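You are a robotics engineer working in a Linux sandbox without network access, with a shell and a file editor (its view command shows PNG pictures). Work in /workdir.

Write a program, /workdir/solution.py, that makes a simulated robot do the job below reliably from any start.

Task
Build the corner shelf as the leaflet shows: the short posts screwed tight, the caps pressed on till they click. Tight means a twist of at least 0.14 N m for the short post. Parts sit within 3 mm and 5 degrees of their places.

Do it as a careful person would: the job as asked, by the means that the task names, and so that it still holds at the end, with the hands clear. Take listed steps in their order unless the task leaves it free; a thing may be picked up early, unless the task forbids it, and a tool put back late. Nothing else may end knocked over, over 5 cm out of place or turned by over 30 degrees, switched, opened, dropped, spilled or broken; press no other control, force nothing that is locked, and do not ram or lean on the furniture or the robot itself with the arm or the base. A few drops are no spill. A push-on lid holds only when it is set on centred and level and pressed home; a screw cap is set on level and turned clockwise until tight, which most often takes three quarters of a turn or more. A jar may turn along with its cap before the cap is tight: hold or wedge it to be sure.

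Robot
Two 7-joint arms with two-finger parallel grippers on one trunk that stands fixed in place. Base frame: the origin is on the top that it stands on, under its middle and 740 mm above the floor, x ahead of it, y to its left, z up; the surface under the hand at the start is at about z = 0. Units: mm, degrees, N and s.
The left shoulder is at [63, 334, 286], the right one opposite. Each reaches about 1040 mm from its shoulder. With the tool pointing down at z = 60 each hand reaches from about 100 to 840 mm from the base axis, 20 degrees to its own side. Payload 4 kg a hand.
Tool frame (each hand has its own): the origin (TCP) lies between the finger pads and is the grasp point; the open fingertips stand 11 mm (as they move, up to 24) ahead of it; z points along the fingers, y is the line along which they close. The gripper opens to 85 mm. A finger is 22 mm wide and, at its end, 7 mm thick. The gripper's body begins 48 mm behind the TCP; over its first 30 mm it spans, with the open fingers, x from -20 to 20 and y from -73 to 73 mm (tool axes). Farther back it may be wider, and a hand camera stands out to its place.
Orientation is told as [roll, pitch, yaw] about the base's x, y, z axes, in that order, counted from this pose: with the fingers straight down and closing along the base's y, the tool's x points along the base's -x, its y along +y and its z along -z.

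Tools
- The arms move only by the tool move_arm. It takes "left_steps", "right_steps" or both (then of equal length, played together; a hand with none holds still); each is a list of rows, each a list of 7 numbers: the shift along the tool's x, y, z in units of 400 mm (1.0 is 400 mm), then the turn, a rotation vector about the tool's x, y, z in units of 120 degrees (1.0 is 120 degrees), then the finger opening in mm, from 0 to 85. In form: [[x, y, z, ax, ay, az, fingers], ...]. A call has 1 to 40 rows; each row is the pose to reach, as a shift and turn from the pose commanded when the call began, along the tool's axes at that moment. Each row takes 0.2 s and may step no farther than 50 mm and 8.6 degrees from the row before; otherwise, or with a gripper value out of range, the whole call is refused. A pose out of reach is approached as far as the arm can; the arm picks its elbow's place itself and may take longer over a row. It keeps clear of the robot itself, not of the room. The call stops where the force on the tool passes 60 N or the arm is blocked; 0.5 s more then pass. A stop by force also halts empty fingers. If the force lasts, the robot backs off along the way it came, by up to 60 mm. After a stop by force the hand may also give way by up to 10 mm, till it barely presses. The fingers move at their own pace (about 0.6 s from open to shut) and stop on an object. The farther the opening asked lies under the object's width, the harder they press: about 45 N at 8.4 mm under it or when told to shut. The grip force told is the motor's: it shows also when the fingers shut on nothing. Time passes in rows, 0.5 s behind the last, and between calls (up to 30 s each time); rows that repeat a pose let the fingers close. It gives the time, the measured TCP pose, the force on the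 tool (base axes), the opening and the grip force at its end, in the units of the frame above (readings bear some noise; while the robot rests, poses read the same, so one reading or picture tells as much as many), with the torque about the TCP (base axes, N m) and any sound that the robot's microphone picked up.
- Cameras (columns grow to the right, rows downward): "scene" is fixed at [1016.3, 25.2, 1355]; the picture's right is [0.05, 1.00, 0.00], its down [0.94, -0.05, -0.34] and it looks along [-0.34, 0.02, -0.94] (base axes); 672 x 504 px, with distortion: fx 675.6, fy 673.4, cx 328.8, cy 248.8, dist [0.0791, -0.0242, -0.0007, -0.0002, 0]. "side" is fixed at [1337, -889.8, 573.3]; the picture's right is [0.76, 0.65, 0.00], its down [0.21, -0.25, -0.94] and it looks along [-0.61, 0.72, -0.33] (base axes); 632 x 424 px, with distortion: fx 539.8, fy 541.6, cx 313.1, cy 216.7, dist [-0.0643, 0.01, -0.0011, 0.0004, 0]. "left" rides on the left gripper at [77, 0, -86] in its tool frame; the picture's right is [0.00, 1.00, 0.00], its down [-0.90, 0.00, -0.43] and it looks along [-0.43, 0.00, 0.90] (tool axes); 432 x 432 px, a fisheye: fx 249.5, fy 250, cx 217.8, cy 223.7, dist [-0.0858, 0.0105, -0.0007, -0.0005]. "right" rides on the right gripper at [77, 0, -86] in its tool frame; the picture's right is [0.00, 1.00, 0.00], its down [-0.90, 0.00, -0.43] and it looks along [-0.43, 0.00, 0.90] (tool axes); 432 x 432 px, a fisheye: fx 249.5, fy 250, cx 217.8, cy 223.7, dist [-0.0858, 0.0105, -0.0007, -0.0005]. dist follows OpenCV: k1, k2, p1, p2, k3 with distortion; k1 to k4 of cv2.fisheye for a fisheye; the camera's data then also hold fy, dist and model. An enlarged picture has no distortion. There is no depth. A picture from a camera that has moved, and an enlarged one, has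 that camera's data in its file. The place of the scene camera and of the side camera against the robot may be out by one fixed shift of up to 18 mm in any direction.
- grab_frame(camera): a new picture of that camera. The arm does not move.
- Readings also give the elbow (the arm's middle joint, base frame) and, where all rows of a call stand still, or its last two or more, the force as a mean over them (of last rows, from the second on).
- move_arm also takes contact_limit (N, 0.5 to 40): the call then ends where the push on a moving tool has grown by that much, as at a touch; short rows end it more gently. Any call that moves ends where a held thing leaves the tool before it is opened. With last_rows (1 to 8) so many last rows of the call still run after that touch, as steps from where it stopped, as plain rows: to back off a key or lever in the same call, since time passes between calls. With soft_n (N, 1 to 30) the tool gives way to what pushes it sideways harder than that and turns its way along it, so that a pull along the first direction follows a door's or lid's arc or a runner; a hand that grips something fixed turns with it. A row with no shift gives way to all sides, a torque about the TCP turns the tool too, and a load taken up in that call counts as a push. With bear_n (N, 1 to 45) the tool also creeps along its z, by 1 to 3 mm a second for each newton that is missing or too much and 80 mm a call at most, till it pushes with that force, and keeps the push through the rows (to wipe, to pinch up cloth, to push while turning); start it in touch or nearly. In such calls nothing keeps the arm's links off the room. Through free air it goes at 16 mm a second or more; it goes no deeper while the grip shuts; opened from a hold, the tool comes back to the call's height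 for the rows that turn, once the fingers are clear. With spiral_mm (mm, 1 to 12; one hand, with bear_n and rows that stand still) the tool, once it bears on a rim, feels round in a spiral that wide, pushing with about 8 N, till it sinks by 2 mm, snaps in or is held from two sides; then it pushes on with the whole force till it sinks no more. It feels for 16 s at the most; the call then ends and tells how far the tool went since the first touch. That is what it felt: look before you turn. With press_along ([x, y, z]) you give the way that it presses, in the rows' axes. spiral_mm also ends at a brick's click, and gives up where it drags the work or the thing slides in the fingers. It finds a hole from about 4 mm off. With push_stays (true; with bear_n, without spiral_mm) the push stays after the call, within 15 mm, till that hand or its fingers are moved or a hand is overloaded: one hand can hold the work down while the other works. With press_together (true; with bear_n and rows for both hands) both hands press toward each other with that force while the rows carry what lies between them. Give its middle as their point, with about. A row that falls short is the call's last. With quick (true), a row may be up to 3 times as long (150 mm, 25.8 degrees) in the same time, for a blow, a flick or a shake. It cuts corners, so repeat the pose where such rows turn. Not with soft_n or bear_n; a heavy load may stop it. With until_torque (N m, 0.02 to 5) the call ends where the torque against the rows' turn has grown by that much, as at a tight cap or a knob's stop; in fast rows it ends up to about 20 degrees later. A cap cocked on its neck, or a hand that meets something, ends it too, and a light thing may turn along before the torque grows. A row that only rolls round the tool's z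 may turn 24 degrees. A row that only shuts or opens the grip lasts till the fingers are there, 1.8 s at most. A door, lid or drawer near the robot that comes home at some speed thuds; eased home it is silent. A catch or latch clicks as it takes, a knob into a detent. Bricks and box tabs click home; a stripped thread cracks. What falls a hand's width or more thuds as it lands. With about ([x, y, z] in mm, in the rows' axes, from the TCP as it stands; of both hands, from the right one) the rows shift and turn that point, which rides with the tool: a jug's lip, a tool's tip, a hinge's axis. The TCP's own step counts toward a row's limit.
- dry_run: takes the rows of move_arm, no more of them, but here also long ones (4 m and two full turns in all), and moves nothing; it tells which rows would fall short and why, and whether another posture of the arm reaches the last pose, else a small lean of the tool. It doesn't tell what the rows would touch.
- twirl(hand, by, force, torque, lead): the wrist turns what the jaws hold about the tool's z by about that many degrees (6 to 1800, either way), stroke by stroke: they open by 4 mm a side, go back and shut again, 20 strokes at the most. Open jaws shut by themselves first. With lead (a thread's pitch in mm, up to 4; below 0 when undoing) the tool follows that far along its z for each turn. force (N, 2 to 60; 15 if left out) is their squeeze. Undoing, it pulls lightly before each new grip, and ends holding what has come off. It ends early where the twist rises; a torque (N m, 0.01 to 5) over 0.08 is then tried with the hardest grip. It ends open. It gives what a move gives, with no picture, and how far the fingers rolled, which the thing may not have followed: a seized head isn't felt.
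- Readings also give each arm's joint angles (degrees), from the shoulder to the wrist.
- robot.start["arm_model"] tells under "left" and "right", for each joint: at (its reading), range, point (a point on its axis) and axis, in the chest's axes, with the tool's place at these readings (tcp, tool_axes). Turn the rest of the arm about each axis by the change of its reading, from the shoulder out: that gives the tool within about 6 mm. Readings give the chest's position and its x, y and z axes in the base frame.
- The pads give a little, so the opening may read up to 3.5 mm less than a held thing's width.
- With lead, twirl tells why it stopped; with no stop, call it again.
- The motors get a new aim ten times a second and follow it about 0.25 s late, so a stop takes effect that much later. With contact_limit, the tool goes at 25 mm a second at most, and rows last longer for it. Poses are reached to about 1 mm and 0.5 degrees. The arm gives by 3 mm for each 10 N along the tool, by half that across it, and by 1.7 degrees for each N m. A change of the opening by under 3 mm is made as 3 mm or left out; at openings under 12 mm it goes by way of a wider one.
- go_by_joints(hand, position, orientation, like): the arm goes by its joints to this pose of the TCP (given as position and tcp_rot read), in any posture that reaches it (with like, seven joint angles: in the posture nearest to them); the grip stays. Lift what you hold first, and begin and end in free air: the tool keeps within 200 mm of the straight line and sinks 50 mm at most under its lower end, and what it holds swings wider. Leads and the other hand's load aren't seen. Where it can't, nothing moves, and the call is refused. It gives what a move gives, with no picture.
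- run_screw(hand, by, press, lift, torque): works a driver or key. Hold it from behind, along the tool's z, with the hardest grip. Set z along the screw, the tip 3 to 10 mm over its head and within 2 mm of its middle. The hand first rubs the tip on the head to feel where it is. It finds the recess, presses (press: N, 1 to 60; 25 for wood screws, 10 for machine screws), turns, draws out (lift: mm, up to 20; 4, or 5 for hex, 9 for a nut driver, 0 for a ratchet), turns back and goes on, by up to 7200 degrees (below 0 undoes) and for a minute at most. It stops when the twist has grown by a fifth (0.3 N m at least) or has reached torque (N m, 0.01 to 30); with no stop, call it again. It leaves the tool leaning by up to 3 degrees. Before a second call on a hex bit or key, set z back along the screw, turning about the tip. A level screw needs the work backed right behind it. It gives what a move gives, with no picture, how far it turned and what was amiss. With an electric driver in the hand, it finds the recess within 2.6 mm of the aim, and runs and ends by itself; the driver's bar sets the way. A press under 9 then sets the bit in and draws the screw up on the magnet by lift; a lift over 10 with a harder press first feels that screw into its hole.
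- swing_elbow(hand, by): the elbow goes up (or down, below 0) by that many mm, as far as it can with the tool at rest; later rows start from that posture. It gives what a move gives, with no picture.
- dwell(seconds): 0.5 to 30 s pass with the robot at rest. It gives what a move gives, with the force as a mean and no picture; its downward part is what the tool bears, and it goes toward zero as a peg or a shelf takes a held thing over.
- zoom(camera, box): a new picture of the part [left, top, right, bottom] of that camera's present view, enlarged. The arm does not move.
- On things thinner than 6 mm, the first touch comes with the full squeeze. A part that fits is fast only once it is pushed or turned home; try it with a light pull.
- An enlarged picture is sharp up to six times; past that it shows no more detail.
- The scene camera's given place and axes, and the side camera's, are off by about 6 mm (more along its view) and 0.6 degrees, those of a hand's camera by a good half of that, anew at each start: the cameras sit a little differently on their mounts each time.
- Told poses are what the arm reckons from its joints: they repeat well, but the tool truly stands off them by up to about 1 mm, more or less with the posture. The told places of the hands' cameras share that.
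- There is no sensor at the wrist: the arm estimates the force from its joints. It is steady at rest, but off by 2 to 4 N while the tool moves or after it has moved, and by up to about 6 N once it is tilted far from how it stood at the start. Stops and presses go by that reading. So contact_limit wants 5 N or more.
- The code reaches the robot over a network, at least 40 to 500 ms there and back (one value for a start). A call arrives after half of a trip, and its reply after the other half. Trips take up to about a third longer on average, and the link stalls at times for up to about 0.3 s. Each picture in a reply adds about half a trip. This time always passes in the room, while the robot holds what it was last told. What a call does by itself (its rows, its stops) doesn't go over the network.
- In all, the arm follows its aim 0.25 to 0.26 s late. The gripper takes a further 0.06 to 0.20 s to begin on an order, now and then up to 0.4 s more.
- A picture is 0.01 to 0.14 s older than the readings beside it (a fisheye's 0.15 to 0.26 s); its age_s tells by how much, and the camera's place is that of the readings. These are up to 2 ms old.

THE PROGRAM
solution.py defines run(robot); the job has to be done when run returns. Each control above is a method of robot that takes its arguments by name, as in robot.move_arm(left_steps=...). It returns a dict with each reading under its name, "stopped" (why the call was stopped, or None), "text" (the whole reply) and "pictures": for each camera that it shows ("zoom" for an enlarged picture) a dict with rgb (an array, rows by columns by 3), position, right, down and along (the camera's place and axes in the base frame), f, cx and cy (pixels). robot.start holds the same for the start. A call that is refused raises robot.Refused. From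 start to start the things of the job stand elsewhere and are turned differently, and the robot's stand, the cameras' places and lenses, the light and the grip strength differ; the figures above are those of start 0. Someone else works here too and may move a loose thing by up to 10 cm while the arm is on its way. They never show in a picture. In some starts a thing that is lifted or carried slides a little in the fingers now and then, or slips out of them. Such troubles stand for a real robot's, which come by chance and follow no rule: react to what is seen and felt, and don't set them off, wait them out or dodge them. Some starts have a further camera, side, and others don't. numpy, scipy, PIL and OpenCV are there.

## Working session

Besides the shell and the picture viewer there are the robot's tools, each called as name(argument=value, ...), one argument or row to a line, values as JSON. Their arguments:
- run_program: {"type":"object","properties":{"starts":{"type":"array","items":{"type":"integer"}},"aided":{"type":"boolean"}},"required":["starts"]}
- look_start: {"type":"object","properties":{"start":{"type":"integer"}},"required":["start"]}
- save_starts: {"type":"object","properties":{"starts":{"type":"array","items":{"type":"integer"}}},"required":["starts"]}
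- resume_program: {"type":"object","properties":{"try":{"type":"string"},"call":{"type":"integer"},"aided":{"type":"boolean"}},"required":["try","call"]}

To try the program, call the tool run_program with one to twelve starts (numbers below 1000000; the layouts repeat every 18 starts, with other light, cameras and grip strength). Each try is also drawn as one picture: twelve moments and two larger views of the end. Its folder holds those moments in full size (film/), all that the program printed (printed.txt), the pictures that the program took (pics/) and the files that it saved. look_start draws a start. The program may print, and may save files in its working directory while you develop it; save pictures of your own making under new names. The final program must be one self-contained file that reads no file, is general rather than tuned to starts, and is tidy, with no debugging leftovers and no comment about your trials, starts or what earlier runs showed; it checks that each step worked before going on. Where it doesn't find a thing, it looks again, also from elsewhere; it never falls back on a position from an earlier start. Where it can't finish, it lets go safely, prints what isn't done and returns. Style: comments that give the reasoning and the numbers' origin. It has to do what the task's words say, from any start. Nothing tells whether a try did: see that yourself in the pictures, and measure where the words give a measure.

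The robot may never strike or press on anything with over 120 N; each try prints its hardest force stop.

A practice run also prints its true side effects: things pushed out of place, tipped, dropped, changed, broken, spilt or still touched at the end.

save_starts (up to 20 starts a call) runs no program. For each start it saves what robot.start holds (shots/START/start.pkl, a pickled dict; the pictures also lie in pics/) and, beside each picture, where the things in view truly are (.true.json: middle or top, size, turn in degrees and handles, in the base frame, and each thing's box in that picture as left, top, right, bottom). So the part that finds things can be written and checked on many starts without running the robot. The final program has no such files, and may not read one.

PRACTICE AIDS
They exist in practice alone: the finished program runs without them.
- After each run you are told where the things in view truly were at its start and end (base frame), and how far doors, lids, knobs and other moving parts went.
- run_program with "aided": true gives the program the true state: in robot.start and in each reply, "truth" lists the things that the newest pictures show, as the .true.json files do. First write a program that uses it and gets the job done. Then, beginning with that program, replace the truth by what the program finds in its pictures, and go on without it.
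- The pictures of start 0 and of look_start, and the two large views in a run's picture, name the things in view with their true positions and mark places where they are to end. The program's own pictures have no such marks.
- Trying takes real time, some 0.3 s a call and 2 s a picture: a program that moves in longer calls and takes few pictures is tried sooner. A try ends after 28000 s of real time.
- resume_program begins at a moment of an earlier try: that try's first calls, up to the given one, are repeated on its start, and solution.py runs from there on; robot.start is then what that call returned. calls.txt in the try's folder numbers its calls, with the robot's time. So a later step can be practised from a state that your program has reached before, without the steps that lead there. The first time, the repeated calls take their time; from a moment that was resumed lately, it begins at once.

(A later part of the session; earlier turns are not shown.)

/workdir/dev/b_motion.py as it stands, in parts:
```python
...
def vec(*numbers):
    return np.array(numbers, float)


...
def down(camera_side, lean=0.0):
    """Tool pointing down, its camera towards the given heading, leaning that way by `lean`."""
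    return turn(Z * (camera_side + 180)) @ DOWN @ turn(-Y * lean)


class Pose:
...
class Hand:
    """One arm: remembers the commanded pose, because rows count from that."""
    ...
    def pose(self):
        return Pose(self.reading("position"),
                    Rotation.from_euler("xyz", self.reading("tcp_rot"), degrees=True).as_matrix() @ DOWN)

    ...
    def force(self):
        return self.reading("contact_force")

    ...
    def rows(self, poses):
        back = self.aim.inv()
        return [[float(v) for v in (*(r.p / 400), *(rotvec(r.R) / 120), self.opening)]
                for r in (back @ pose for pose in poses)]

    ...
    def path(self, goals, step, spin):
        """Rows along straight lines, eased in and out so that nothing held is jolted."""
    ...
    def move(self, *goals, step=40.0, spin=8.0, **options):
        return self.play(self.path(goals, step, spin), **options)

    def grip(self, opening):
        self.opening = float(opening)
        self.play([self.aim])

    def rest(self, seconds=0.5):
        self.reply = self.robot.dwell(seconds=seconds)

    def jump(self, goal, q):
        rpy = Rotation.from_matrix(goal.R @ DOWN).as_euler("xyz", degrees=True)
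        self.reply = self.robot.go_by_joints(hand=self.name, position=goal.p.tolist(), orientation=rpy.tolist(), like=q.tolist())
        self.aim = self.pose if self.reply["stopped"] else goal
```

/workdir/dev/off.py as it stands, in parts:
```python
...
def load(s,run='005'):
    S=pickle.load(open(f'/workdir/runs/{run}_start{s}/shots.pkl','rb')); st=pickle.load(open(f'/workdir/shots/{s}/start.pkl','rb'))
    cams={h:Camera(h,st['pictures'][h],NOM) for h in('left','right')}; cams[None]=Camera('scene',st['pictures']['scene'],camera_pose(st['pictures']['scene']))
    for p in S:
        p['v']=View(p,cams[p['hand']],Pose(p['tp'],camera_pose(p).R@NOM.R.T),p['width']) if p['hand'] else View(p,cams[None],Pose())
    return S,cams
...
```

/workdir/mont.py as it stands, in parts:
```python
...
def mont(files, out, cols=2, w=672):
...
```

```bash
cd /workdir; cat dev/c_shapes.py; cat dev/d_vision.py
```

```text
# ---------------------------------------------------------------------------------------------
# Shapes. Sizes (mm) are measured on the kit's parts with the hand cameras.
# ---------------------------------------------------------------------------------------------

TIER_RADIUS, PLATE, LIP_TOP, LIP_THICK, LIP_LONG = 170.0, 9.0, 25.0, 5.0, 167.0
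SEATS = np.array([[26.0, 26.0, PLATE], [141.0, 26.0, PLATE], [26.0, 141.0, PLATE]])   # holes or studs
HOLE_RADIUS, STUD_HEIGHT = 6.7, 12.0
BOARD_TOP, TABLE_TOP = -8.0, -23.0     # heights from the bottom tier's underside: it has feet
BOARD = np.array([[-30.0, -315.0], [290.0, 485.0]])     # the kit board, from the same corner


def ring(radius, z, count=24, centre=(0, 0), span=None):
    a = np.radians(np.linspace(0, span or 360, count, endpoint=span is not None))
    return np.c_[centre[0] + radius * np.cos(a), centre[1] + radius * np.sin(a), np.full(count, z)]


def lathe(profile, centre=(0, 0)):
    return np.vstack([ring(radius, z, centre=centre) for z, radius in profile])


def corners(low, high):
    return np.array(list(itertools.product(*zip(low, high))), float)


def extruded(plan, z, bottom, top):
    """Signed distance to a prism, from the signed distance to its ground plan."""
    upright = np.maximum(bottom - z, z - top)
    return np.hypot(np.maximum(plan, 0), np.maximum(upright, 0)) + np.minimum(np.maximum(plan, upright), 0)


def to_box(points, low, high):
    out = np.maximum(np.subtract(low, points), points - high)
    return np.linalg.norm(np.maximum(out, 0), axis=1) + np.minimum(out.max(axis=1), 0)


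def to_cylinder(points, radius, bottom, top, centre=(0, 0)):
    return extruded(np.hypot(*(points[:, :2] - centre).T) - radius, points[:, 2], bottom, top)


def box_skin(low, high, spacing):
    """Points on the faces of a box."""
    ticks = [np.linspace(a, b, int(np.ceil((b - a) / spacing)) + 1) for a, b in zip(low, high)]
    grid = np.stack(np.meshgrid(*ticks), -1).reshape(-1, 3)
    return grid[to_box(grid, low, high) > -1e-6]


class Round:
    """A turned part: origin in the middle of its foot, z along its axis."""

    def __init__(self, name, tone, *profiles, faces=()):
        self.name, self.tone, self.profiles, self.faces = name, tone, profiles, faces
        self.pieces = [lathe(profile) for profile in profiles]
        self.radius = max(radius for _, radius in profiles[0])
        self.body, self.height = profiles[0][-1][0], profiles[-1][-1][0]
        self.middle = Z * self.height / 2
        self.size = float(np.hypot(self.height / 2, self.radius))
        self.skin = np.vstack([ring(np.interp(z, *np.array(profile).T), z, 12) for profile in profiles
                               for z in np.linspace(profile[0][0], profile[-1][0], 2 + int((profile[-1][0] - profile[0][0]) / 6))])

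    def distance(self, points):
        return np.min([to_cylinder(points, max(r for _, r in profile), profile[0][0], profile[-1][0])
                       for profile in self.profiles], axis=0)

    def edges(self, eye, project):
        found = [(*outline(self.pieces, project, 1.5), self.tone)]
        for z, radius, facing, tone in self.faces:
            if unit(eye - Z * z)[2] * facing > 0.3:
                found.append((*outline([ring(radius, z)], project, 1.5), tone))
        return found


class Tier:
    """A quarter disc with a lip on both straight sides: origin under its square corner."""
    lips = [((0, 0, PLATE), (LIP_LONG, LIP_THICK, LIP_TOP)), ((0, 0, PLATE), (LIP_THICK, LIP_LONG, LIP_TOP))]
    middle, size, height = vec(72, 72, PLATE), 122.0, LIP_TOP

    def __init__(self, name, studded):
        self.name, self.studded = name, studded
        plate = [np.vstack([ring(TIER_RADIUS, z, 40, span=90), Z * z]) for z in (0, PLATE)]
        self.pieces = [np.vstack(plate)] + [corners(*lip) for lip in self.lips]
        grid = box_skin((0, 0, 0), (TIER_RADIUS, TIER_RADIUS, PLATE), 12)
        self.skin = np.vstack(plate + [grid[np.hypot(*grid.T[:2]) < TIER_RADIUS]] + [box_skin(*lip, 12) for lip in self.lips])

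    def distance(self, points):
        x, y, z = points.T
        plan = np.maximum(np.hypot(np.maximum(x, 0), np.maximum(y, 0)) - TIER_RADIUS, -np.minimum(x, y))
        found = [extruded(plan, z, 0, PLATE)] + [to_box(points, *lip) for lip in self.lips]
        if self.studded:
            found += [to_cylinder(points, 4, 0, PLATE + STUD_HEIGHT, seat[:2]) for seat in SEATS]
        return np.min(found, axis=0)

    def edges(self, eye, project):
        found = [(*outline(self.pieces, project, 5), "wood")]
        for seat in SEATS:
            if self.studded:
                stud = lathe([(PLATE, 4), (PLATE + STUD_HEIGHT - 2, 4), (PLATE + STUD_HEIGHT, 2.8)], seat)
                points, normals = outline([stud], project, 1.2)
                found.append((points, -normals, "wood"))
                continue
            # What one sees through a hole is bounded by its upper and its lower rim in turn.
            rims = [ring(HOLE_RADIUS, z, centre=seat) for z in (0, PLATE)]
            for rim, other in (rims, rims[::-1]):
                points, normals = outline([rim], project, 1.2)
                seen = within(project(other[hull(project(other))]), project(points))
                found.append((points[seen], -normals[seen], "wood"))
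        return found


BOTTOM, HOLED = Tier("bottom tier", True), Tier("holed tier", False)
SHORT = Round("short post", "dark", [(0, 11.8), (70, 11.8)], [(70, 6), (91.5, 6), (95, 3.5)])
LONG = Round("long post", "pale", [(0, 11.8), (95, 11.8)], [(95, 6), (109.5, 6), (113, 3.5)])
# A cap's flat top shows brighter than the cone round it, its socket darker than its underside.
CAP = Round("cap", "dark", [(0, 13), (13, 13), (18, 8)], faces=[(18, 8, 1, "bright"), (0, 6.3, -1, "shade")])


class Part:
    def __init__(self, kind, pose):
        self.kind, self.pose, self.built = kind, pose, False

    @property
    def middle(self):
        return self.pose(self.kind.middle)

    @property
    def tilt(self):
        return angle(self.pose.axis, Z)


def fingertip(opening):
    """How far the tips stand ahead of the TCP: 11 mm when open, then on an arc of 57.5 mm."""
    return float(np.sqrt(57.5 ** 2 - (opening / 2 - 5.7) ** 2) - 33)


def gripper_boxes(opening):
    """Boxes that enclose the hand in its tool frame, each with a fitting spacing of test points."""
    half, tip = opening / 2, fingertip(opening)
    finger = [((-11, half, tip - 38), (11, half + 7, tip), 3.5),            # pad
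              ((-8, half, tip - 38), (8, half + 14, tip - 6), 4),           # its carrier
              ((-15, half, tip - 56), (15, half + 34, tip - 32), 7),        # joint behind it
              ((-20, 8, -60), (20, half + 16, tip - 46), 8),                # inner link
              ((-15, half + 10, -64), (15, half + 46, tip - 50), 9),        # outer link
              ((-15, 30, -92), (15, 70, -58), 10)]                          # knuckle
    mirrored = [((lo[0], -hi[1], lo[2]), (hi[0], -lo[1], hi[2]), step) for lo, hi, step in finger]
    return finger + mirrored + [((-20, -38, -85), (20, 38, -50), 10),       # palm
                                ((-60, -42, -150), (42, 42, -80), 15),      # body with its plug
                                ((42, -22, -125), (100, 22, -76), 12),      # camera
                                ((-48, -48, -355), (48, 48, -150), 24),     # wrist
                                ((48, -48, -185), (85, 48, -150), 18)]      # the wrist's own housing


@functools.lru_cache(maxsize=None)
def gripper_skin(opening):
    return np.vstack([box_skin(*box) for box in gripper_boxes(opening)])


# ---------------------------------------------------------------------------------------------
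# Vision: the outlines of the known shapes are fitted to the edges in enlarged pictures.
# ---------------------------------------------------------------------------------------------

def hull(pixels):
    return cv2.convexHull(pixels.astype(np.float32), returnPoints=False).ravel()


def within(polygon, pixels):
    side = unit(np.roll(polygon, -1, 0) - polygon)
    off = pixels[:, None] - polygon
    return (side[:, 0] * off[..., 1] - side[:, 1] * off[..., 0] > 0).all(axis=1)


def outline(pieces, project, spacing):
    """Points on the silhouette of convex pieces, and their outward normals in the picture."""
    rims = [piece[hull(project(piece))] for piece in pieces]
    points, normals = [], []
    for rim in rims:
        loop = np.vstack([rim, rim[:1]])
        way = np.r_[0, np.cumsum(np.linalg.norm(np.diff(loop, axis=0), axis=1))]
        at = np.arange(spacing / 2, way[-1], spacing)
        k = np.searchsorted(way, at) - 1
        spots = loop[k] + (loop[k + 1] - loop[k]) * ((at - way[k]) / (way[k + 1] - way[k]))[:, None]
        outward = unit(np.diff(project(loop), axis=0))[k] @ [[0, -1], [1, 0]]
        free = np.ones(len(at), bool)
        for other in rims:
            if other is not rim:
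                free &= ~within(project(other), project(spots) + 0.05 * outward)
        points.append(spots[free])
        normals.append(outward[free])
    return np.vstack(points), np.vstack(normals)


def camera_pose(picture):
    axes = np.array([picture["right"], picture["down"], picture["along"]]).T
    return Pose(picture["position"], Rotation.from_matrix(axes).as_matrix())


class Camera:
    """A camera's place on whatever carries it; `error` is found by calibration."""

    def __init__(self, name, picture, told):
        self.name, self.told, self.error = name, told, np.zeros(6)
        self.lens = {key: value for key, value in picture.items() if key != "rgb"}
        self.size = np.array(picture["rgb"].shape[1::-1])

    @property
    def mount(self):
        return self.told.nudged(self.error)

    def box(self, carrier, points):
        """The part of the camera's own (distorted) picture that holds the points."""
        lens = self.lens
        matrix = np.array([[lens["f"], 0, lens["cx"]], [0, lens.get("fy", lens["f"]), lens["cy"]], [0, 0, 1]])
        seen = (carrier @ self.mount).inv()(points)
        seen[:, 2] = np.maximum(seen[:, 2], 0.5 * np.hypot(*seen.T[:2]))
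        model = cv2.fisheye if lens.get("model") == "fisheye" else cv2
        dist = np.array(lens.get("dist", np.zeros(4)), float)
        pixels = model.projectPoints(seen[None], np.zeros(3), np.zeros(3), matrix, dist)[0].reshape(-1, 2)
        # Past six times an enlarged picture gains nothing.
        half = np.clip(np.ptp(pixels, axis=0), self.size / 6, self.size) / 2
        middle = np.clip((pixels.min(0) + pixels.max(0)) / 2, half, self.size - half)
        return [int(round(v)) for v in (*(middle - half), *(middle + half))]


class View:
    """An enlarged (pinhole) picture. A fourth channel is 0 where the hand hides the scene."""

    def __init__(self, picture, camera, carrier, opening=None):
        self.camera, self.carrier = camera, carrier
        self.f, self.centre = picture["f"], vec(picture["cx"], picture["cy"])
        rgb = cv2.GaussianBlur(picture["rgb"].astype(np.float32), (0, 0), 1.0)
        self.image = np.dstack([rgb, np.ones_like(rgb[..., 0])])
        if opening is not None:
            for low, high, _ in gripper_boxes(opening)[:13]:
                self.hide(carrier(corners(np.subtract(low, 1.5), np.add(high, 1.5))))

    @property
    def pose(self):
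        return self.carrier @ self.camera.mount

    def pixels(self, seen):
        return seen[..., :2] / np.maximum(seen[..., 2:], 5) * self.f + self.centre

    def project(self, points):
        return self.pixels(self.pose.inv()(points))

    def hide(self, points):
        """Marks what a convex thing covers as unknown."""
        pixels = self.project(points)
        known = self.image[..., 3].copy()
        cv2.fillConvexPoly(known, pixels[hull(pixels)].astype(np.int32), 0)
        self.image[..., 3] = known

    def sample(self, pixels):
        return cv2.remap(self.image, pixels.astype(np.float32), None, cv2.INTER_LINEAR, borderValue=0)


def contrast(tone, step, colour):
    """How well a change of colour from inside to outside suits the edge of a thing of this tone.
    Shares of the colour are used, which depend neither on the exposure nor on the colour cast.
    A shadow's edge changes the lightness but hardly the warmth, so warmth counts double."""
    share = step / (colour + 5)
    lighter, warmer = share.mean(axis=-1), share[..., 0] - share[..., 2]
    return {"dark": lambda: lighter + 2 * np.abs(warmer),
            "pale": lambda: np.maximum(-lighter, 0) + 2 * np.abs(warmer),
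            "wood": lambda: -1.5 * warmer,
            "bright": lambda: -2 * lighter,
            "shade": lambda: lighter}[tone]()


def match_edges(kind, pose, view, reach):
    """Looks up to `reach` mm to both sides of the expected outline. Gives, for each point of it
    that is in sight, the way to the edge (mm), the edge's strength (0 to 1) and how that way
    changes with the part's pose and with the camera's."""
    relative = view.pose.inv() @ pose
    scale = view.f / relative(kind.middle)[2]                      # pixels for each mm
    pace = max(0.7, reach * scale / 30)
    gap = max(2, int(round(max(0.4, reach / 8) * scale / pace)))
    count = int(np.ceil(reach * scale / pace)) + 1
    ticks = np.arange(-count - gap, count + gap + 1) * pace
    found = []
    for points, normals, tone in kind.edges(relative.inv().p, lambda p: view.pixels(relative(p))):
        if not len(points):
            continue
        seen = relative(points)
        line = view.sample(view.pixels(seen)[:, None] + ticks[:, None] * normals[:, None])
        inner, outer = line[:, :-2 * gap], line[:, 2 * gap:]
        known = np.minimum(inner, outer)[..., 3] > 0.999
        step, colour = (outer - inner)[..., :3], (outer + inner)[:, 1:-1, :3] / 2
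        # Neighbours are judged against the same colour, or the peak would lean to the dark side.
        before, here, after = (contrast(tone, step[:, k:step.shape[1] - 2 + k], colour) for k in range(3))
        way = ticks[gap + 1:-gap - 1] + pace * 0.5 * (before - after) / np.minimum(before - 2 * here + after, -1e-6)
        way = way * seen[:, 2:] / view.f
        peak = (here >= before) & (here > after) & known[:, :-2] & known[:, 2:]
        # Grain gives steps of about 0.05, a clear edge 0.3 or more.
        quality = np.where(peak, np.tanh(np.maximum(here - 0.05, 0) / 0.25), 0)
        best = np.arange(len(points)), (quality * np.exp(-np.minimum(way / reach, 5) ** 2)).argmax(axis=1)
        push = np.c_[normals, -(normals * seen[:, :2]).sum(axis=1) / seen[:, 2]]
        own = push @ relative.R
        rows = np.c_[np.where(quality[best] > 0, way[best], 0), quality[best],
                     own, np.radians(np.cross(points - kind.middle, own)), -push, -np.radians(np.cross(seen, push))]
        found.append(rows[known[:, count]])
    rows = np.vstack(found)
    return rows[:, 0], rows[:, 1], rows[:, 2:8], rows[:, 8:]


def shifted(kind, pose, change):
    """A pose changed in its own axes, the turn taken about the part's middle."""
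    return pose @ Pose(kind.middle).nudged(change) @ Pose(-kind.middle)


def support(kind, pose, views):
    """The share of the visible outline that lies on an edge (to 0.5 mm or a pixel)."""
    shares = []
    for view in views:
        slack = max(0.5, norm(view.pose.p - pose.p) / view.f)
        way, quality = match_edges(kind, pose, view, 2 * slack)[:2]
        shares.append(quality * np.exp(-0.5 * (way / slack) ** 2))
    shares = np.concatenate(shares)
    return float(shares.sum() / max(len(shares), 30))


def fit(kind, pose, views, doubt=(20, 20, 20, 30, 30, 30), reaches=(6, 6, 4, 4, 2.5, 1.5, 1, 1), camera=None):
    """Robust Gauss-Newton fit of a pose. `doubt` is how far it may stray, in mm and degrees
    along its own axes. With `camera`, that camera's mounting error is solved for as well."""
    stiffness = 1 / np.r_[doubt, (4, 4, 4, 0.5, 0.5, 0.5)] ** 2
    strayed = np.r_[np.zeros(6), camera.error if camera else np.zeros(6)]
    size = 12 if camera else 6
    for reach in reaches:
        way, quality, by_pose, by_camera = (np.concatenate(column) for column in
                                            zip(*(match_edges(kind, pose, view, reach) for view in views)))
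        J, change = np.c_[by_pose, by_camera][:, :size], np.zeros(size)
        for slack in (reach / 2, reach / 3, reach / 4):
            weight = quality / (1 + ((way - J @ change) / slack) ** 2) ** 2 / max(reach, 1)
            change = np.linalg.solve(J.T @ (J * weight[:, None]) + np.diag(stiffness[:size]),
                                     J.T @ (weight * way) - (stiffness * strayed)[:size])
        pose = shifted(kind, pose, change[:6])
        strayed[:size] += change
        if camera:
            camera.error = strayed[6:].copy()
    return pose
```

```bash
cd /workdir; cat dev/cap_util.py dev/x2.py dev/off.py; cat tr.py; cat mont.py; cat shots/0/pics/*scene*.true.json | head -c 3500
```

```text
import pickle, time
np.set_printoptions(precision=2,suppress=True,linewidth=170)
SHOTS=[]
def best_q(h,goal):
    for q in h.chain.postures(goal):
        if h.chain.margin(q)>8: return q
    raise RuntimeError('no posture')
def jump(h,goal):
    t=time.time(); t0=h.reply['time_s']; q=best_q(h,goal); h.jump(goal,q); print('jump',h.name,goal.p,q,'->',h.joints,h.pose.p,round(h.reply['time_s']-t0,1),round(time.time()-t,1),h.reply['stopped'])
def fish(pic,P):
    d=(np.atleast_2d(P)-pic['position'])@np.array([pic['right'],pic['down'],pic['along']]).T
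    r=np.hypot(d[:,0],d[:,1])+1e-9; th=np.arctan2(r,d[:,2]); k=pic['dist']
    t=th*(1+k[0]*th**2+k[1]*th**4+k[2]*th**6+k[3]*th**8)
    return np.c_[pic['cx']+pic['f']*t*d[:,0]/r, pic['cy']+pic['fy']*t*d[:,1]/r]
def shot(h,centre,radius,tag):
    p0=h.robot.start['pictures'][h.name]
    st=h.robot.start; T0=Pose(st[h.name+'_position'],Rotation.from_euler('xyz',st[h.name+'_tcp_rot'],degrees=True).as_matrix()@DOWN)
    pts=np.array(centre)+radius*np.vstack([np.eye(3),-np.eye(3)])
    uv=fish(p0,(T0@h.pose.inv())(pts)); c=(uv.min(0)+uv.max(0))/2; s=max(72,np.ptp(uv,axis=0).max())/2
    c=np.clip(c,s,432-s)
    r=h.robot.zoom(camera=h.name,box=[int(v) for v in (*(c-s),*(c+s))])
    pic=dict(r['pictures']['zoom']); pic.update(tag=tag,hand=h.name,tp=h.pose.p,tR=h.pose.R,aimp=h.aim.p,aimR=h.aim.R,q=h.joints,width=h.width); SHOTS.append(pic); return pic
def save(name='shots.pkl'): pickle.dump(SHOTS,open(name,'wb'))
def look_pose(target,dist,side,elev):
    """camera looks at target from heading side, elev degrees off the vertical"""
    R=down(side,elev-25.4); cam=np.array(target)+dist*(heading(side)*np.sin(np.radians(elev))+Z*np.cos(np.radians(elev)))
    return Pose(cam-R@vec(77,0,-86),R)
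def camera_pose(target,cam,side,lean=0):
    R=down(side,lean); return Pose(np.array(cam)-R@vec(77,0,-86.5),R)
def run(robot):
    L,R=Hand(robot,'left'),Hand(robot,'right')
    T=robot.start['truth']
    for h,s in ((L,1),(R,-1)):
        h.move(Pose([*h.aim.p[:2],390],h.aim.R))
        jump(h,Pose([330,s*450,390],down(0)))
    b=np.array([t['centre'] for t in T if t['name'].startswith('studded')][0]); 
    def scene(box,tag):
        pic=dict(robot.zoom(camera='scene',box=box)['pictures']['zoom']); pic.update(tag=tag,hand=None); SHOTS.append(pic); return pic
    p=scene([0,0,672,504],'scene')
    for dy in (-230,230):
        d=(np.array([b+[x,dy+y,-15] for x in(-110,290) for y in(-260,260)])-p['position'])@np.array([p['right'],p['down'],p['along']]).T
        uv=d[:,:2]/d[:,2:]*p['f']+[p['cx'],p['cy']]; scene([int(v) for v in (*uv.min(0).clip(0),*np.minimum(uv.max(0),[672,504]))],'tile')
    c=b+[-10,-10,0]
    for h,s in ((R,-1),(L,1)):
        for side,lean,off in [(-90,0,(-60,-70,250)),(-90,0,(90,-30,220)),(0,0,(70,-60,250)),(90,0,(90,40,220)),(90,0,(-60,70,250)),(s*70,25,(70,s*170,190))]:
            h.move(camera_pose(c,c+off,side,lean)); h.rest(); print(h.joints); shot(h,c,125,'base')
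        for t in T:
            if t['name'] in('short post','post cap','holed tier') and (t['centre'][1]>40)==(s>0) or t['name']=='long post' and s>0:
                P=np.array(t['centre']); side=-s*90 if P[0]>560 else 0; dist=270 if t['name'] in ('long post','holed tier') else 215
                for o in (-60,60):
                    cam=P+Z*dist+heading(side)*40+heading(side+90)*o-X*max(0,P[0]-620)
                    h.move(camera_pose(P,cam,side)); h.rest(); p=shot(h,P,{'short post':65,'post cap':28,'holed tier':125,'long post':60}[t['name']],t['name']); p['truth']=t
        h.move(h.aim+Z*150,Pose([330,s*450,390],down(0)))
    SHOTS[0]['truth']=T
    save()
import sys,pickle,time; sys.path.insert(0,'/workdir')
from mont import mont
for f in ('b_motion','c_shapes','d_vision'): exec(compile(open(f'/workdir/dev/{f}.py').read(),f,'exec'))
np.set_printoptions(precision=2,suppress=True,linewidth=170)
NOM=Pose((77,0,-86.3),np.array([[0,1,0],[-.9031,0,-.4294],[-.4294,0,.9031]]).T); NOM.R=Rotation.from_matrix(NOM.R).as_matrix()
def load(s,run='005'):
    S=pickle.load(open(f'/workdir/runs/{run}_start{s}/shots.pkl','rb')); st=pickle.load(open(f'/workdir/shots/{s}/start.pkl','rb'))
    cams={h:Camera(h,st['pictures'][h],NOM) for h in('left','right')}; cams[None]=Camera('scene',st['pictures']['scene'],camera_pose(st['pictures']['scene']))
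    for p in S:
        p['v']=View(p,cams[p['hand']],Pose(p['tp'],camera_pose(p).R@NOM.R.T),p['width']) if p['hand'] else View(p,cams[None],Pose())
    return S,cams
def draw(p,items,rgb=None):
    v=p['v'] if isinstance(p,dict) else p; im=(p['rgb'] if rgb is None else rgb)[:,:,::-1].copy(); im[v.image[...,3]<0.5,2]//=2
    for kind,pose in items:
        rel=v.pose.inv()@pose
        for P,N,t in kind.edges(rel.inv().p,lambda q:v.pixels(rel(q))):
            for u in v.pixels(rel(P)): cv2.circle(im,tuple(int(a) for a in np.clip(u*16,-1e6,1e6)),14,(0,0,255),-1,cv2.LINE_AA,4)
    return im
def at(kind,mid,axis=Z):
    R=swing(Z,unit(np.array(axis,float))); return Pose(np.array(mid)-R@kind.middle,R)
import json,glob,pickle
for s in range(18):
    th={}
    for f in glob.glob(f'shots/{s}/pics/*.true.json'):
        for t in json.load(open(f))['things']:
            th[(t['name'],tuple(t.get('centre',[])))]=t
    st=pickle.load(open(f'shots/{s}/start.pkl','rb'))
    print('START',s,st['left_position'],st['right_position'],list(st['pictures']), st['pictures']['scene']['position'])
    for n in ['studded bottom tier','holed tier','short post','long post','post cap']:
        print('  ',n,[ (t['centre'],t['yaw'],t['tilt']) for k,t in sorted(th.items()) if k[0]==n], {tuple(t['size']) for k,t in th.items() if k[0]==n})
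    print('   other',{k[0] for k in th}-{'studded bottom tier','holed tier','short post','long post','post cap'})
import sys, cv2, numpy as np
def mont(files, out, cols=2, w=672):
    ims=[]
    for f in files:
        im=cv2.imread(f) if isinstance(f,str) else f
        h=int(im.shape[0]*w/im.shape[1]); im=cv2.resize(im,(w,h),interpolation=cv2.INTER_AREA if w<im.shape[1] else cv2.INTER_CUBIC)
        if isinstance(f,str): cv2.putText(im,'/'.join(f.split('/')[-3:]).replace('/pics','').replace('.png',''),(3,12),0,0.4,(0,255,255),1)
        ims.append(im)
    H=max(i.shape[0] for i in ims)
    ims=[np.pad(i,((0,H-i.shape[0]),(0,0),(0,0))) for i in ims]
    while len(ims)%cols: ims.append(np.zeros_like(ims[0]))
    cv2.imwrite(out,np.vstack([np.hstack(ims[i:i+cols]) for i in range(0,len(ims),cols)]))
if __name__=='__main__':
    mont(sys.argv[4:],sys.argv[1],int(sys.argv[2]),int(sys.argv[3]))
{"time_s": 0.0, "things": [{"name": "holed tier", "centre": [450.0, -190.0, 53.0], "size": [170.0, 170.0, 25.0], "yaw": 90.0, "tilt": 0, "foot_top_z": [40.0, 65.0], "box": [167, 175, 250, 259]}, {"name": "holed tier", "centre": [450.0, 320.0, 53.0], "size": [170.0, 170.0, 25.0], "yaw": 90.0, "tilt": 0, "foot_top_z": [40.0, 65.0], "box": [407, 161, 487, 244]}, {"name": "long post", "centre": [600.0, 270.0, 72.0], "size": [24.0, 24.0, 113.0], "yaw": 90.0, "tilt": 0, "foot_top_z": [15.0, 128.0], "box": [429, 257, 447, 282]}, {"name": "long post", "centre": [600.0, 335.0, 72.0], "size": [24.0, 24.0, 113.0], "yaw": 90.0, "tilt": 0, "foot_top_z": [15.0, 128.0], "box": [460, 254, 481, 280]}, {"name": "long post", "centre": [600.0, 400.0, 72.0], "size": [24.0, 24.0, 113.0], "yaw": 90.0, "tilt": 0, "foot_top_z": [15.0, 128.0], "box": [491, 253, 514, 278]}, {"name": "short post", "centre": [465.0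, -302.0, 27.0], "size": [24.0, 24.0, 95.0], "yaw": 127.0, "tilt": 90, "foot_top_z": [15.0, 39.0], "box": [137, 220, 167, 249]}, {"name": "post cap", "centre": [628.0, 197.0, 24.0], "size": [26.0, 26.0, 18.0], "yaw": -46.0, "tilt": 0, "foot_top_z": [15.0, 33.0], "box": [394, 284, 407, 298]}, {"name": "short post", "centre": [533.0, -339.0, 27.0], "size": [24.0, 24.0, 95.0], "yaw": -96.0, "tilt": 90, "foot_top_z": [15.0, 39.0], "box": [116, 256, 164, 269]}, {"name": "post cap", "centre": [566.0, 90.0, 24.0], "size": [26.0, 26.0, 18.0], "yaw": 53.0, "tilt": 0, "foot_top_z": [15.0, 33.0], "box": [341, 258, 353, 272]}, {"name": "short post", "centre": [659.0, -60.0, 27.0], "size": [24.0, 24.0, 95.0], "yaw": 14.0, "tilt": 90, "foot_top_z": [15.0, 39.0], "box": [265, 289, 286, 335]}, {"name": "post cap", "centre": [474.0, 190.0, 24.0], "size": [26.0, 26.0, 18.0], "yaw": 154.0, "tilt": 0, "foot_top_z": [15.0, 33.0], "box": [385, 215, 397, 229]}, {"name": "seat cover", "centre": [288.0, 669.0, 58.0], "corners": [[163.0, 559.0, 59.0], [411.0, 554.0, 59.0], [418.0, 786.0, 59.0], [170.0, 791.0, 59.0]], "top_z": 59.0, "own_corners": [[418.0, 786.0, 59.0], [170.0, 791.0, 59.0], [163.0, 559.0, 59.0], [411.0, 554.0, 59.0]], "lies_open": 1.0, "box": [548, 70, 676, 177]}, {"name": "stool seat board", "centre": [290.0, 670.0, 49.0], "size": [240.0, 220.0, 18.0], "yaw": 180.0, "tilt": 0, "foot_top_z": [40.0, 58.0], "box": [557, 153, 663, 180]}, {"name": "studded bottom tier", "centre": [450.0, 65.0, 32.0], "size": [170.0, 170.0, 33.0], "yaw": 90.0, "tilt": 0, "foot_top_z": [15.0, 48.0], "box": [289, 172, 369, 254]}]}
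```

View /workdir/start0/pics/000_scene.png

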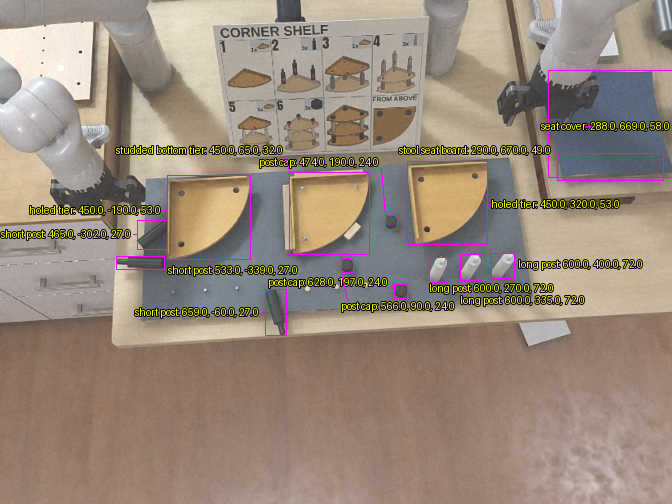

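```bash
cd /workdir; python3 - <<'E'
import json,glob
for s in range(18):
    th={}
    for f in glob.glob(f'shots/{s}/pics/*.true.json'):
        for t in json.load(open(f))['things']:
            th[(t['name'],tuple(t.get('centre',[])))]=t
    f=lambda n:' '.join('(%d,%d,%d%s)'%(*t['centre'],' t%d'%t['tilt'] if t['tilt'] not in (0,90) else '') for k,t in sorted(th.items()) if k[0]==n)
    print(s,f('studded bottom tier'),'S',f('short post'),'C',f('post cap'))
E
ls shots/0/pics; python3 - <<'E'
import pickle,cv2,sys
sys.path.insert(0,'/workdir')
from mont import mont
ims=[]
for s in (0,2,3,5,9,15):
    S=pickle.load(open(f'/workdir/runs/005_start{s}/shots.pkl','rb'))
    ims+= [p['rgb'][:,:,::-1].copy() for p in S if p['tag']=='tile']
print([i.shape for i in ims])
mont(ims,'/workdir/pics/m.png',4,420)
E
```

```text
0 (450,65,32) S (465,-302,27) (533,-339,27) (659,-60,27) C (474,190,24) (566,90,24) (628,197,24)
1 (450,65,32) S (484,-326,27) (585,-126,27) (650,-136,27) C (479,201,24) (491,-123,24) (674,-55,9)
2 (450,65,32) S (538,-51,27) (599,-332,27) (692,-137,15 t108) C (479,-64,24) (515,178,24) (609,212,24)
3 (450,65,32) S (520,-325,27 t91) (594,53,27) (624,-363,18 t107) C (524,414,24) (675,329,9) (682,86,9)
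4 (450,15,32) S (529,-107,27) (593,-105,27) (604,-380,27) C (547,231,24) (614,136,24) (683,384,9)
5 (400,15,32) S (532,-206,27) (631,-236,12) (633,-44,12) C (488,-146,24) (562,-96,24) (582,101,24)
6 (450,-35,32) S (562,-163,27) (646,-428,27) (683,-201,15 t79) C (535,-393,24) (554,167,24) (685,-105,9)
7 (450,65,32) S (487,-55,27) (616,-279,27) (705,83,12 t91) C (513,-130,24) (548,191,24) (677,244,9)
8 (450,65,32) S (501,-62,27) (646,63,27) (678,-92,12) C (572,83,24) (600,227,24) (624,-39,24)
9 (450,65,32) S (571,-92,27) (608,-22,27) (682,-272,16 t79) C (555,230,24) (645,-172,24) (669,65,15 t41)
10 (450,15,32) S (594,-373,27) (619,-126,27) (629,-47,27) C (537,-215,24) (545,-148,24) (642,197,24)
11 (450,65,32) S (537,-329,27) (655,-284,27) (688,19,12) C (549,296,24) (613,-59,24) (673,-47,9)
12 (400,15,32) S (404,-110,27) (581,-92,27) (632,-341,15 t79) C (446,-132,24) (532,-186,24) (628,241,9)
13 (450,65,32) S (535,-322,27) (590,-363,12) (635,30,27) C (574,-164,24) (638,-254,24) (683,-130,9)
14 (450,65,32) S (550,-321,27) (576,-166,27) (641,-308,27) C (569,165,24) (616,174,24) (685,-191,9)
15 (450,65,32) S (565,-267,27) (568,-381,12) (629,-139,27) C (579,20,24) (641,152,24) (697,53,9 t180)
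16 (450,65,32) S (564,32,27) (640,-58,27) (694,77,12 t91) C (484,428,24) (498,-123,24) (548,-104,24)
17 (450,65,32) S (582,18,27) (646,-31,27 t91) (685,-319,15 t79) C (545,-132,24) (548,426,24) (576,-69,24)
000_left.json
000_left.png
000_left.true.json
000_right.json
000_right.png
000_right.true.json
000_scene.json
000_scene.png
000_scene.true.json
000_side.json
000_side.png
000_side.true.json
[(506, 672, 3), (506, 672, 3), (506, 672, 3), (506, 672, 3), (506, 672, 3), (506, 672, 3), (506, 672, 3), (506, 672, 3), (506, 672, 3), (506, 672, 3), (506, 672, 3), (506, 672, 3)]
```

View /workdir/pics/m.png

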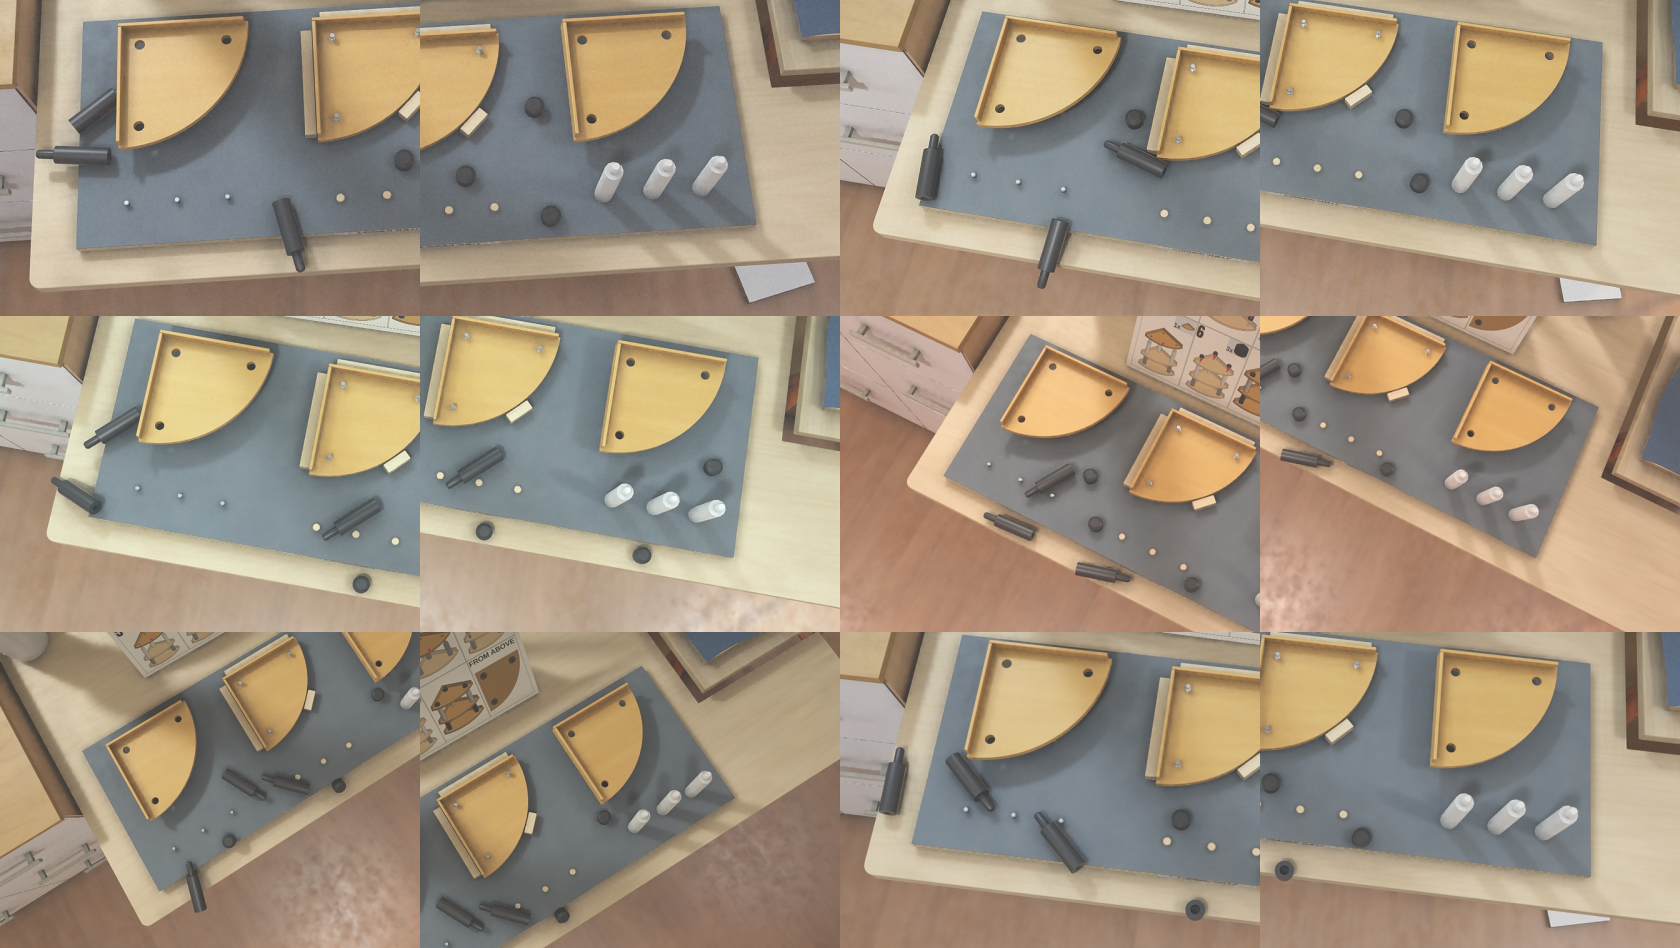

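```bash
cd /workdir; cat > dev/x3.py <<'E'
def run(robot):
    L,R=Hand(robot,'left'),Hand(robot,'right')
    for h,s in ((L,1),(R,-1)):
        h.move(Pose([*h.aim.p[:2],390],h.aim.R))
        jump(h,Pose([430,s*450,390],down(0)))
    def touch(h,name,x,y,z,side=0):
        h.move(Pose([x,y,max(h.aim.p[2],170)],down(side)))
        h.move(Pose([x,y,z+24.2+12],down(side))); h.rest()
        h.move(Pose([x,y,z+24.2-10],down(side)),step=1.0,contact_limit=5)
        st=h.reply['stopped']; a=(h.pose.p[2]-24.2,h.force[2]); h.rest()
        print(name,'tip z %.2f F %.1f | %.2f F %.1f'%(*a,h.pose.p[2]-24.2,h.force[2]),h.pose.p[:2],'' if st else 'NO STOP')
        if name=='table': print(h.reply['text'])
        h.move(Pose([x,y,170],down(side)))
    h=R; h.grip(0); print(h.width)
    c=vec(365,-20)
    touch(h,'table',680,-200,0); touch(h,'board',560,-150,15); touch(h,'plate',*(c+80),33); touch(h,'stud',*(c+[141,26]),44); touch(h,'lip',*(c+[80,2]),48)
    touch(h,'jigbar',*(c+[80,-13]),28); touch(h,'pin',600,-205,28); touch(h,'peg',600,10,28); touch(h,'hplate',445,-195,50); touch(h,'hlip',445,-273,65)
    touch(h,'arcblock',*(c+130),30,45)
    print(h.joints,h.reply['right_elbow']); t=h.reply['time_s']; h.reply=robot.swing_elbow(hand='right',by=200); print(h.joints,h.reply['right_elbow'],h.reply['time_s']-t,h.pose.p,h.aim.p); print(h.reply['text'][:300])
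    r=robot.dry_run(right_steps=h.rows([Pose([600,-200,200],down(0)),Pose([800,-200,100],down(0,45))])); print(r)
    r=robot.dry_run(right_steps=h.rows([Pose([600,-200,200],down(0)),Pose([600,-200,100],down(0,-45))])); print(r)
    h.move(Pose([430,-450,390],down(0)))
    h=L; h.grip(0)
    touch(h,'board',560,220,15); touch(h,'plate',*(c+80),33); touch(h,'long',600,335,128); touch(h,'cap',474,190,33)
E
cat dev/b_motion.py dev/cap_util.py dev/x3.py > solution.py
```

```text
(no output)
```

run_program(
  starts=[0],
)

```text
start 0: the program ran to its end; ended at 203 s after 100 calls; force stops 0; side effects: none; picture: runs/006_start0/film.png
truly, at the start (base frame, mm): holed tier middle [450.0, -190.0, 53.0], turned 90.0 degrees; holed tier middle [450.0, 320.0, 53.0], turned 90.0 degrees; long post middle [600.0, 270.0, 72.0], turned 90.0 degrees; long post middle [600.0, 335.0, 72.0], turned 90.0 degrees; long post middle [600.0, 400.0, 72.0], turned 90.0 degrees; short post middle [465.0, -302.0, 27.0], turned 127.0 degrees; post cap middle [628.0, 197.0, 24.0], turned -46.0 degrees; short post middle [533.0, -339.0, 27.0], turned -96.0 degrees; post cap middle [566.0, 90.0, 24.0], turned 53.0 degrees; short post middle [659.0, -60.0, 27.0], turned 14.0 degrees; post cap middle [474.0, 190.0, 24.0], turned 154.0 degrees; seat cover middle [288.0, 669.0, 58.0], its own corners [[418.0, 786.0, 59.0], [170.0, 791.0, 59.0], [163.0, 559.0, 59.0], [411.0, 554.0, 59.0]], 100% lying open; stool seat board middle [290.0, 670.0, 49.0], turned 180.0 degrees; studded bottom tier middle [450.0, 65.0, 32.0], turned 90.0 degrees
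truly, at the end (base frame, mm): holed tier middle [450.0, -192.0, 53.0], turned 90.0 degrees; holed tier middle [450.0, 320.0, 53.0], turned 90.0 degrees; long post middle [600.0, 270.0, 72.0], turned 90.0 degrees; long post middle [600.0, 335.0, 72.0], turned 90.0 degrees; long post middle [600.0, 400.0, 72.0], turned 90.0 degrees; short post middle [468.0, -300.0, 27.0], turned 38.0 degrees; post cap middle [628.0, 197.0, 24.0], turned -46.0 degrees; short post middle [530.0, -339.0, 27.0], turned 177.0 degrees; post cap middle [566.0, 90.0, 24.0], turned 53.0 degrees; short post middle [658.0, -57.0, 27.0], turned 101.0 degrees; post cap middle [474.0, 190.0, 24.0], turned 154.0 degrees; studded bottom tier middle [450.0, 65.0, 32.0], turned 90.0 degrees; corner shelf kit board middle [495.0, 65.0, 20.0], turned 90.0 degrees; corner shelf leaflet middle [198.0, 64.0, 133.0], turned 89.0 degrees; trolley kit board middle [280.0, 90.0, -180.0], turned 90.0 degrees; first panel cam middle [100.0, -500.0, 96.0], turned to -0.0 degrees (shut 0.0, open 170.0)
truly, parts that move: first panel cam turns from 0 (shut) to 170 (open) degrees: -0 at the start, -0 to -0 on the way, -0 at the end
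ip z -0.20 F 0.9 | -0.20 F 0.4 [ 679.7 -199.9] 
time_s: 33.2
left_position: [430.4, 449.5, 390.0]
left_tcp_rot: [0.1, -0.1, -179.8]
left_contact_force: [-0.2, 1.9, 1.5]
left_mean force: [-0.24, 1.91, 1.49]
left_ft_torque: [-0.24, 0.05, -0.05]
left_grip_width: 85.2
left_grasp_force: 0.1
left_joint angles: [-17.2, 10.3, 1.2, 79.7, -0.2, 90.1, 18.1]
left_elbow: [130.0, 356.8, 700.0]
right_position: [679.7, -199.9, 24.0]
right_tcp_rot: [0.0, 0.0, 179.9]
right_contact_force: [1.1, 0.4, 0.4]
right_mean force: [1.19, 0.43, 0.39]
right_ft_torque: [0.02, 0.21, 0.01]
right_grip_width: 0.0
right_grasp_force: 36.6
right_joint angles: [11.4, 60.0, -0.7, 61.3, 0.7, 58.7, -12.2]
right_elbow: [418.0, -263.1, 497.0]
chest position: [0.2, 0.0, 285.8]
chest axes: [[1.0, 0.0, 0.0], [0.0, 1.0, 0.0], [0.0, 0.0, 1.0]]
board tip z 14.60 F 0.3 | 14.60 F 0.3 [ 560.1 -150.6] 
plate tip z 31.60 F 1.5 | 31.70 F 2.7 [443.7  59.7] 
stud tip z 42.40 F 0.6 | 42.70 F 0.0 [506.3   5.3] 
lip tip z 47.50 F 0.1 | 47.50 F 0.9 [444.5 -17.9] 
jigbar tip z 28.70 F 0.0 | 28.70 F -0.4 [445.6 -33.3] 
pin tip z 22.30 F 0.5 | 22.30 F 0.0 [ 599.3 -205.2] 
peg tip z 19.70 F 3.6 | 19.70 F 4.0 [600.5  10.1] NO STOP
hplate tip z 48.60 F 3.8 | 48.60 F 0.9 [ 444.6 -194.8] 
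hlip tip z 57.20 F 1.4 | 57.20 F 1.2 [ 445.6 -273. ] 
arcblock tip z 28.70 F 1.4 | 28.70 F 1.0 [495.6 109.6] 
[ 40.7  49.  -10.6  57.    8.2  74.4  -4.5] [303.9, -128.0, 563.0]
[ 40.7  49.1 -10.6  56.9   8.2  74.5  -4.5] [304.1, -126.9, 562.1] 0.9000000000000057 [495.  109.8 170.1] [495. 110. 170.]
time_s: 150.0
left_position: [430.4, 449.5, 390.1]
left_tcp_rot: [0.1, -0.1, -179.8]
left_contact_force: [-0.2, 1.7, 1.4]
left_ft_torque: [-0.22, 0.03, -0.03]
left_grip_width: 85.2
left_grasp_force: 0.1
left_joint angles: [-17.2, 10.3, 1.2, 79.7, -0.2, 90.1, 18.1]
left_elbow: [130.0, 357.0, 700.0]
r
{'stopped': None, 'text': 'right hand would fall short: row 2 (row 2: the arm is stretched; short by 143.0 mm and 29.0 degrees; no clear posture reaches the last pose from here)', 'right hand would fall short': 'row 2 (row 2: the arm is stretched; short by 143.0 mm and 29.0 degrees; no clear posture reaches the last pose from here)', 'pictures': {}}
{'stopped': None, 'text': 'every row is in reach', 'every row is in reach': '', 'pictures': {}}
board tip z 14.50 F 2.4 | 14.50 F 2.3 [561.4 219.8] 
plate tip z 31.40 F 1.3 | 31.40 F 1.3 [444.9  59.3] 
long tip z 127.50 F 0.8 | 127.50 F 1.3 [600.2 335.3] 
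cap tip z 32.80 F 0.2 | 32.80 F 0.0 [473.8 189.8]
```

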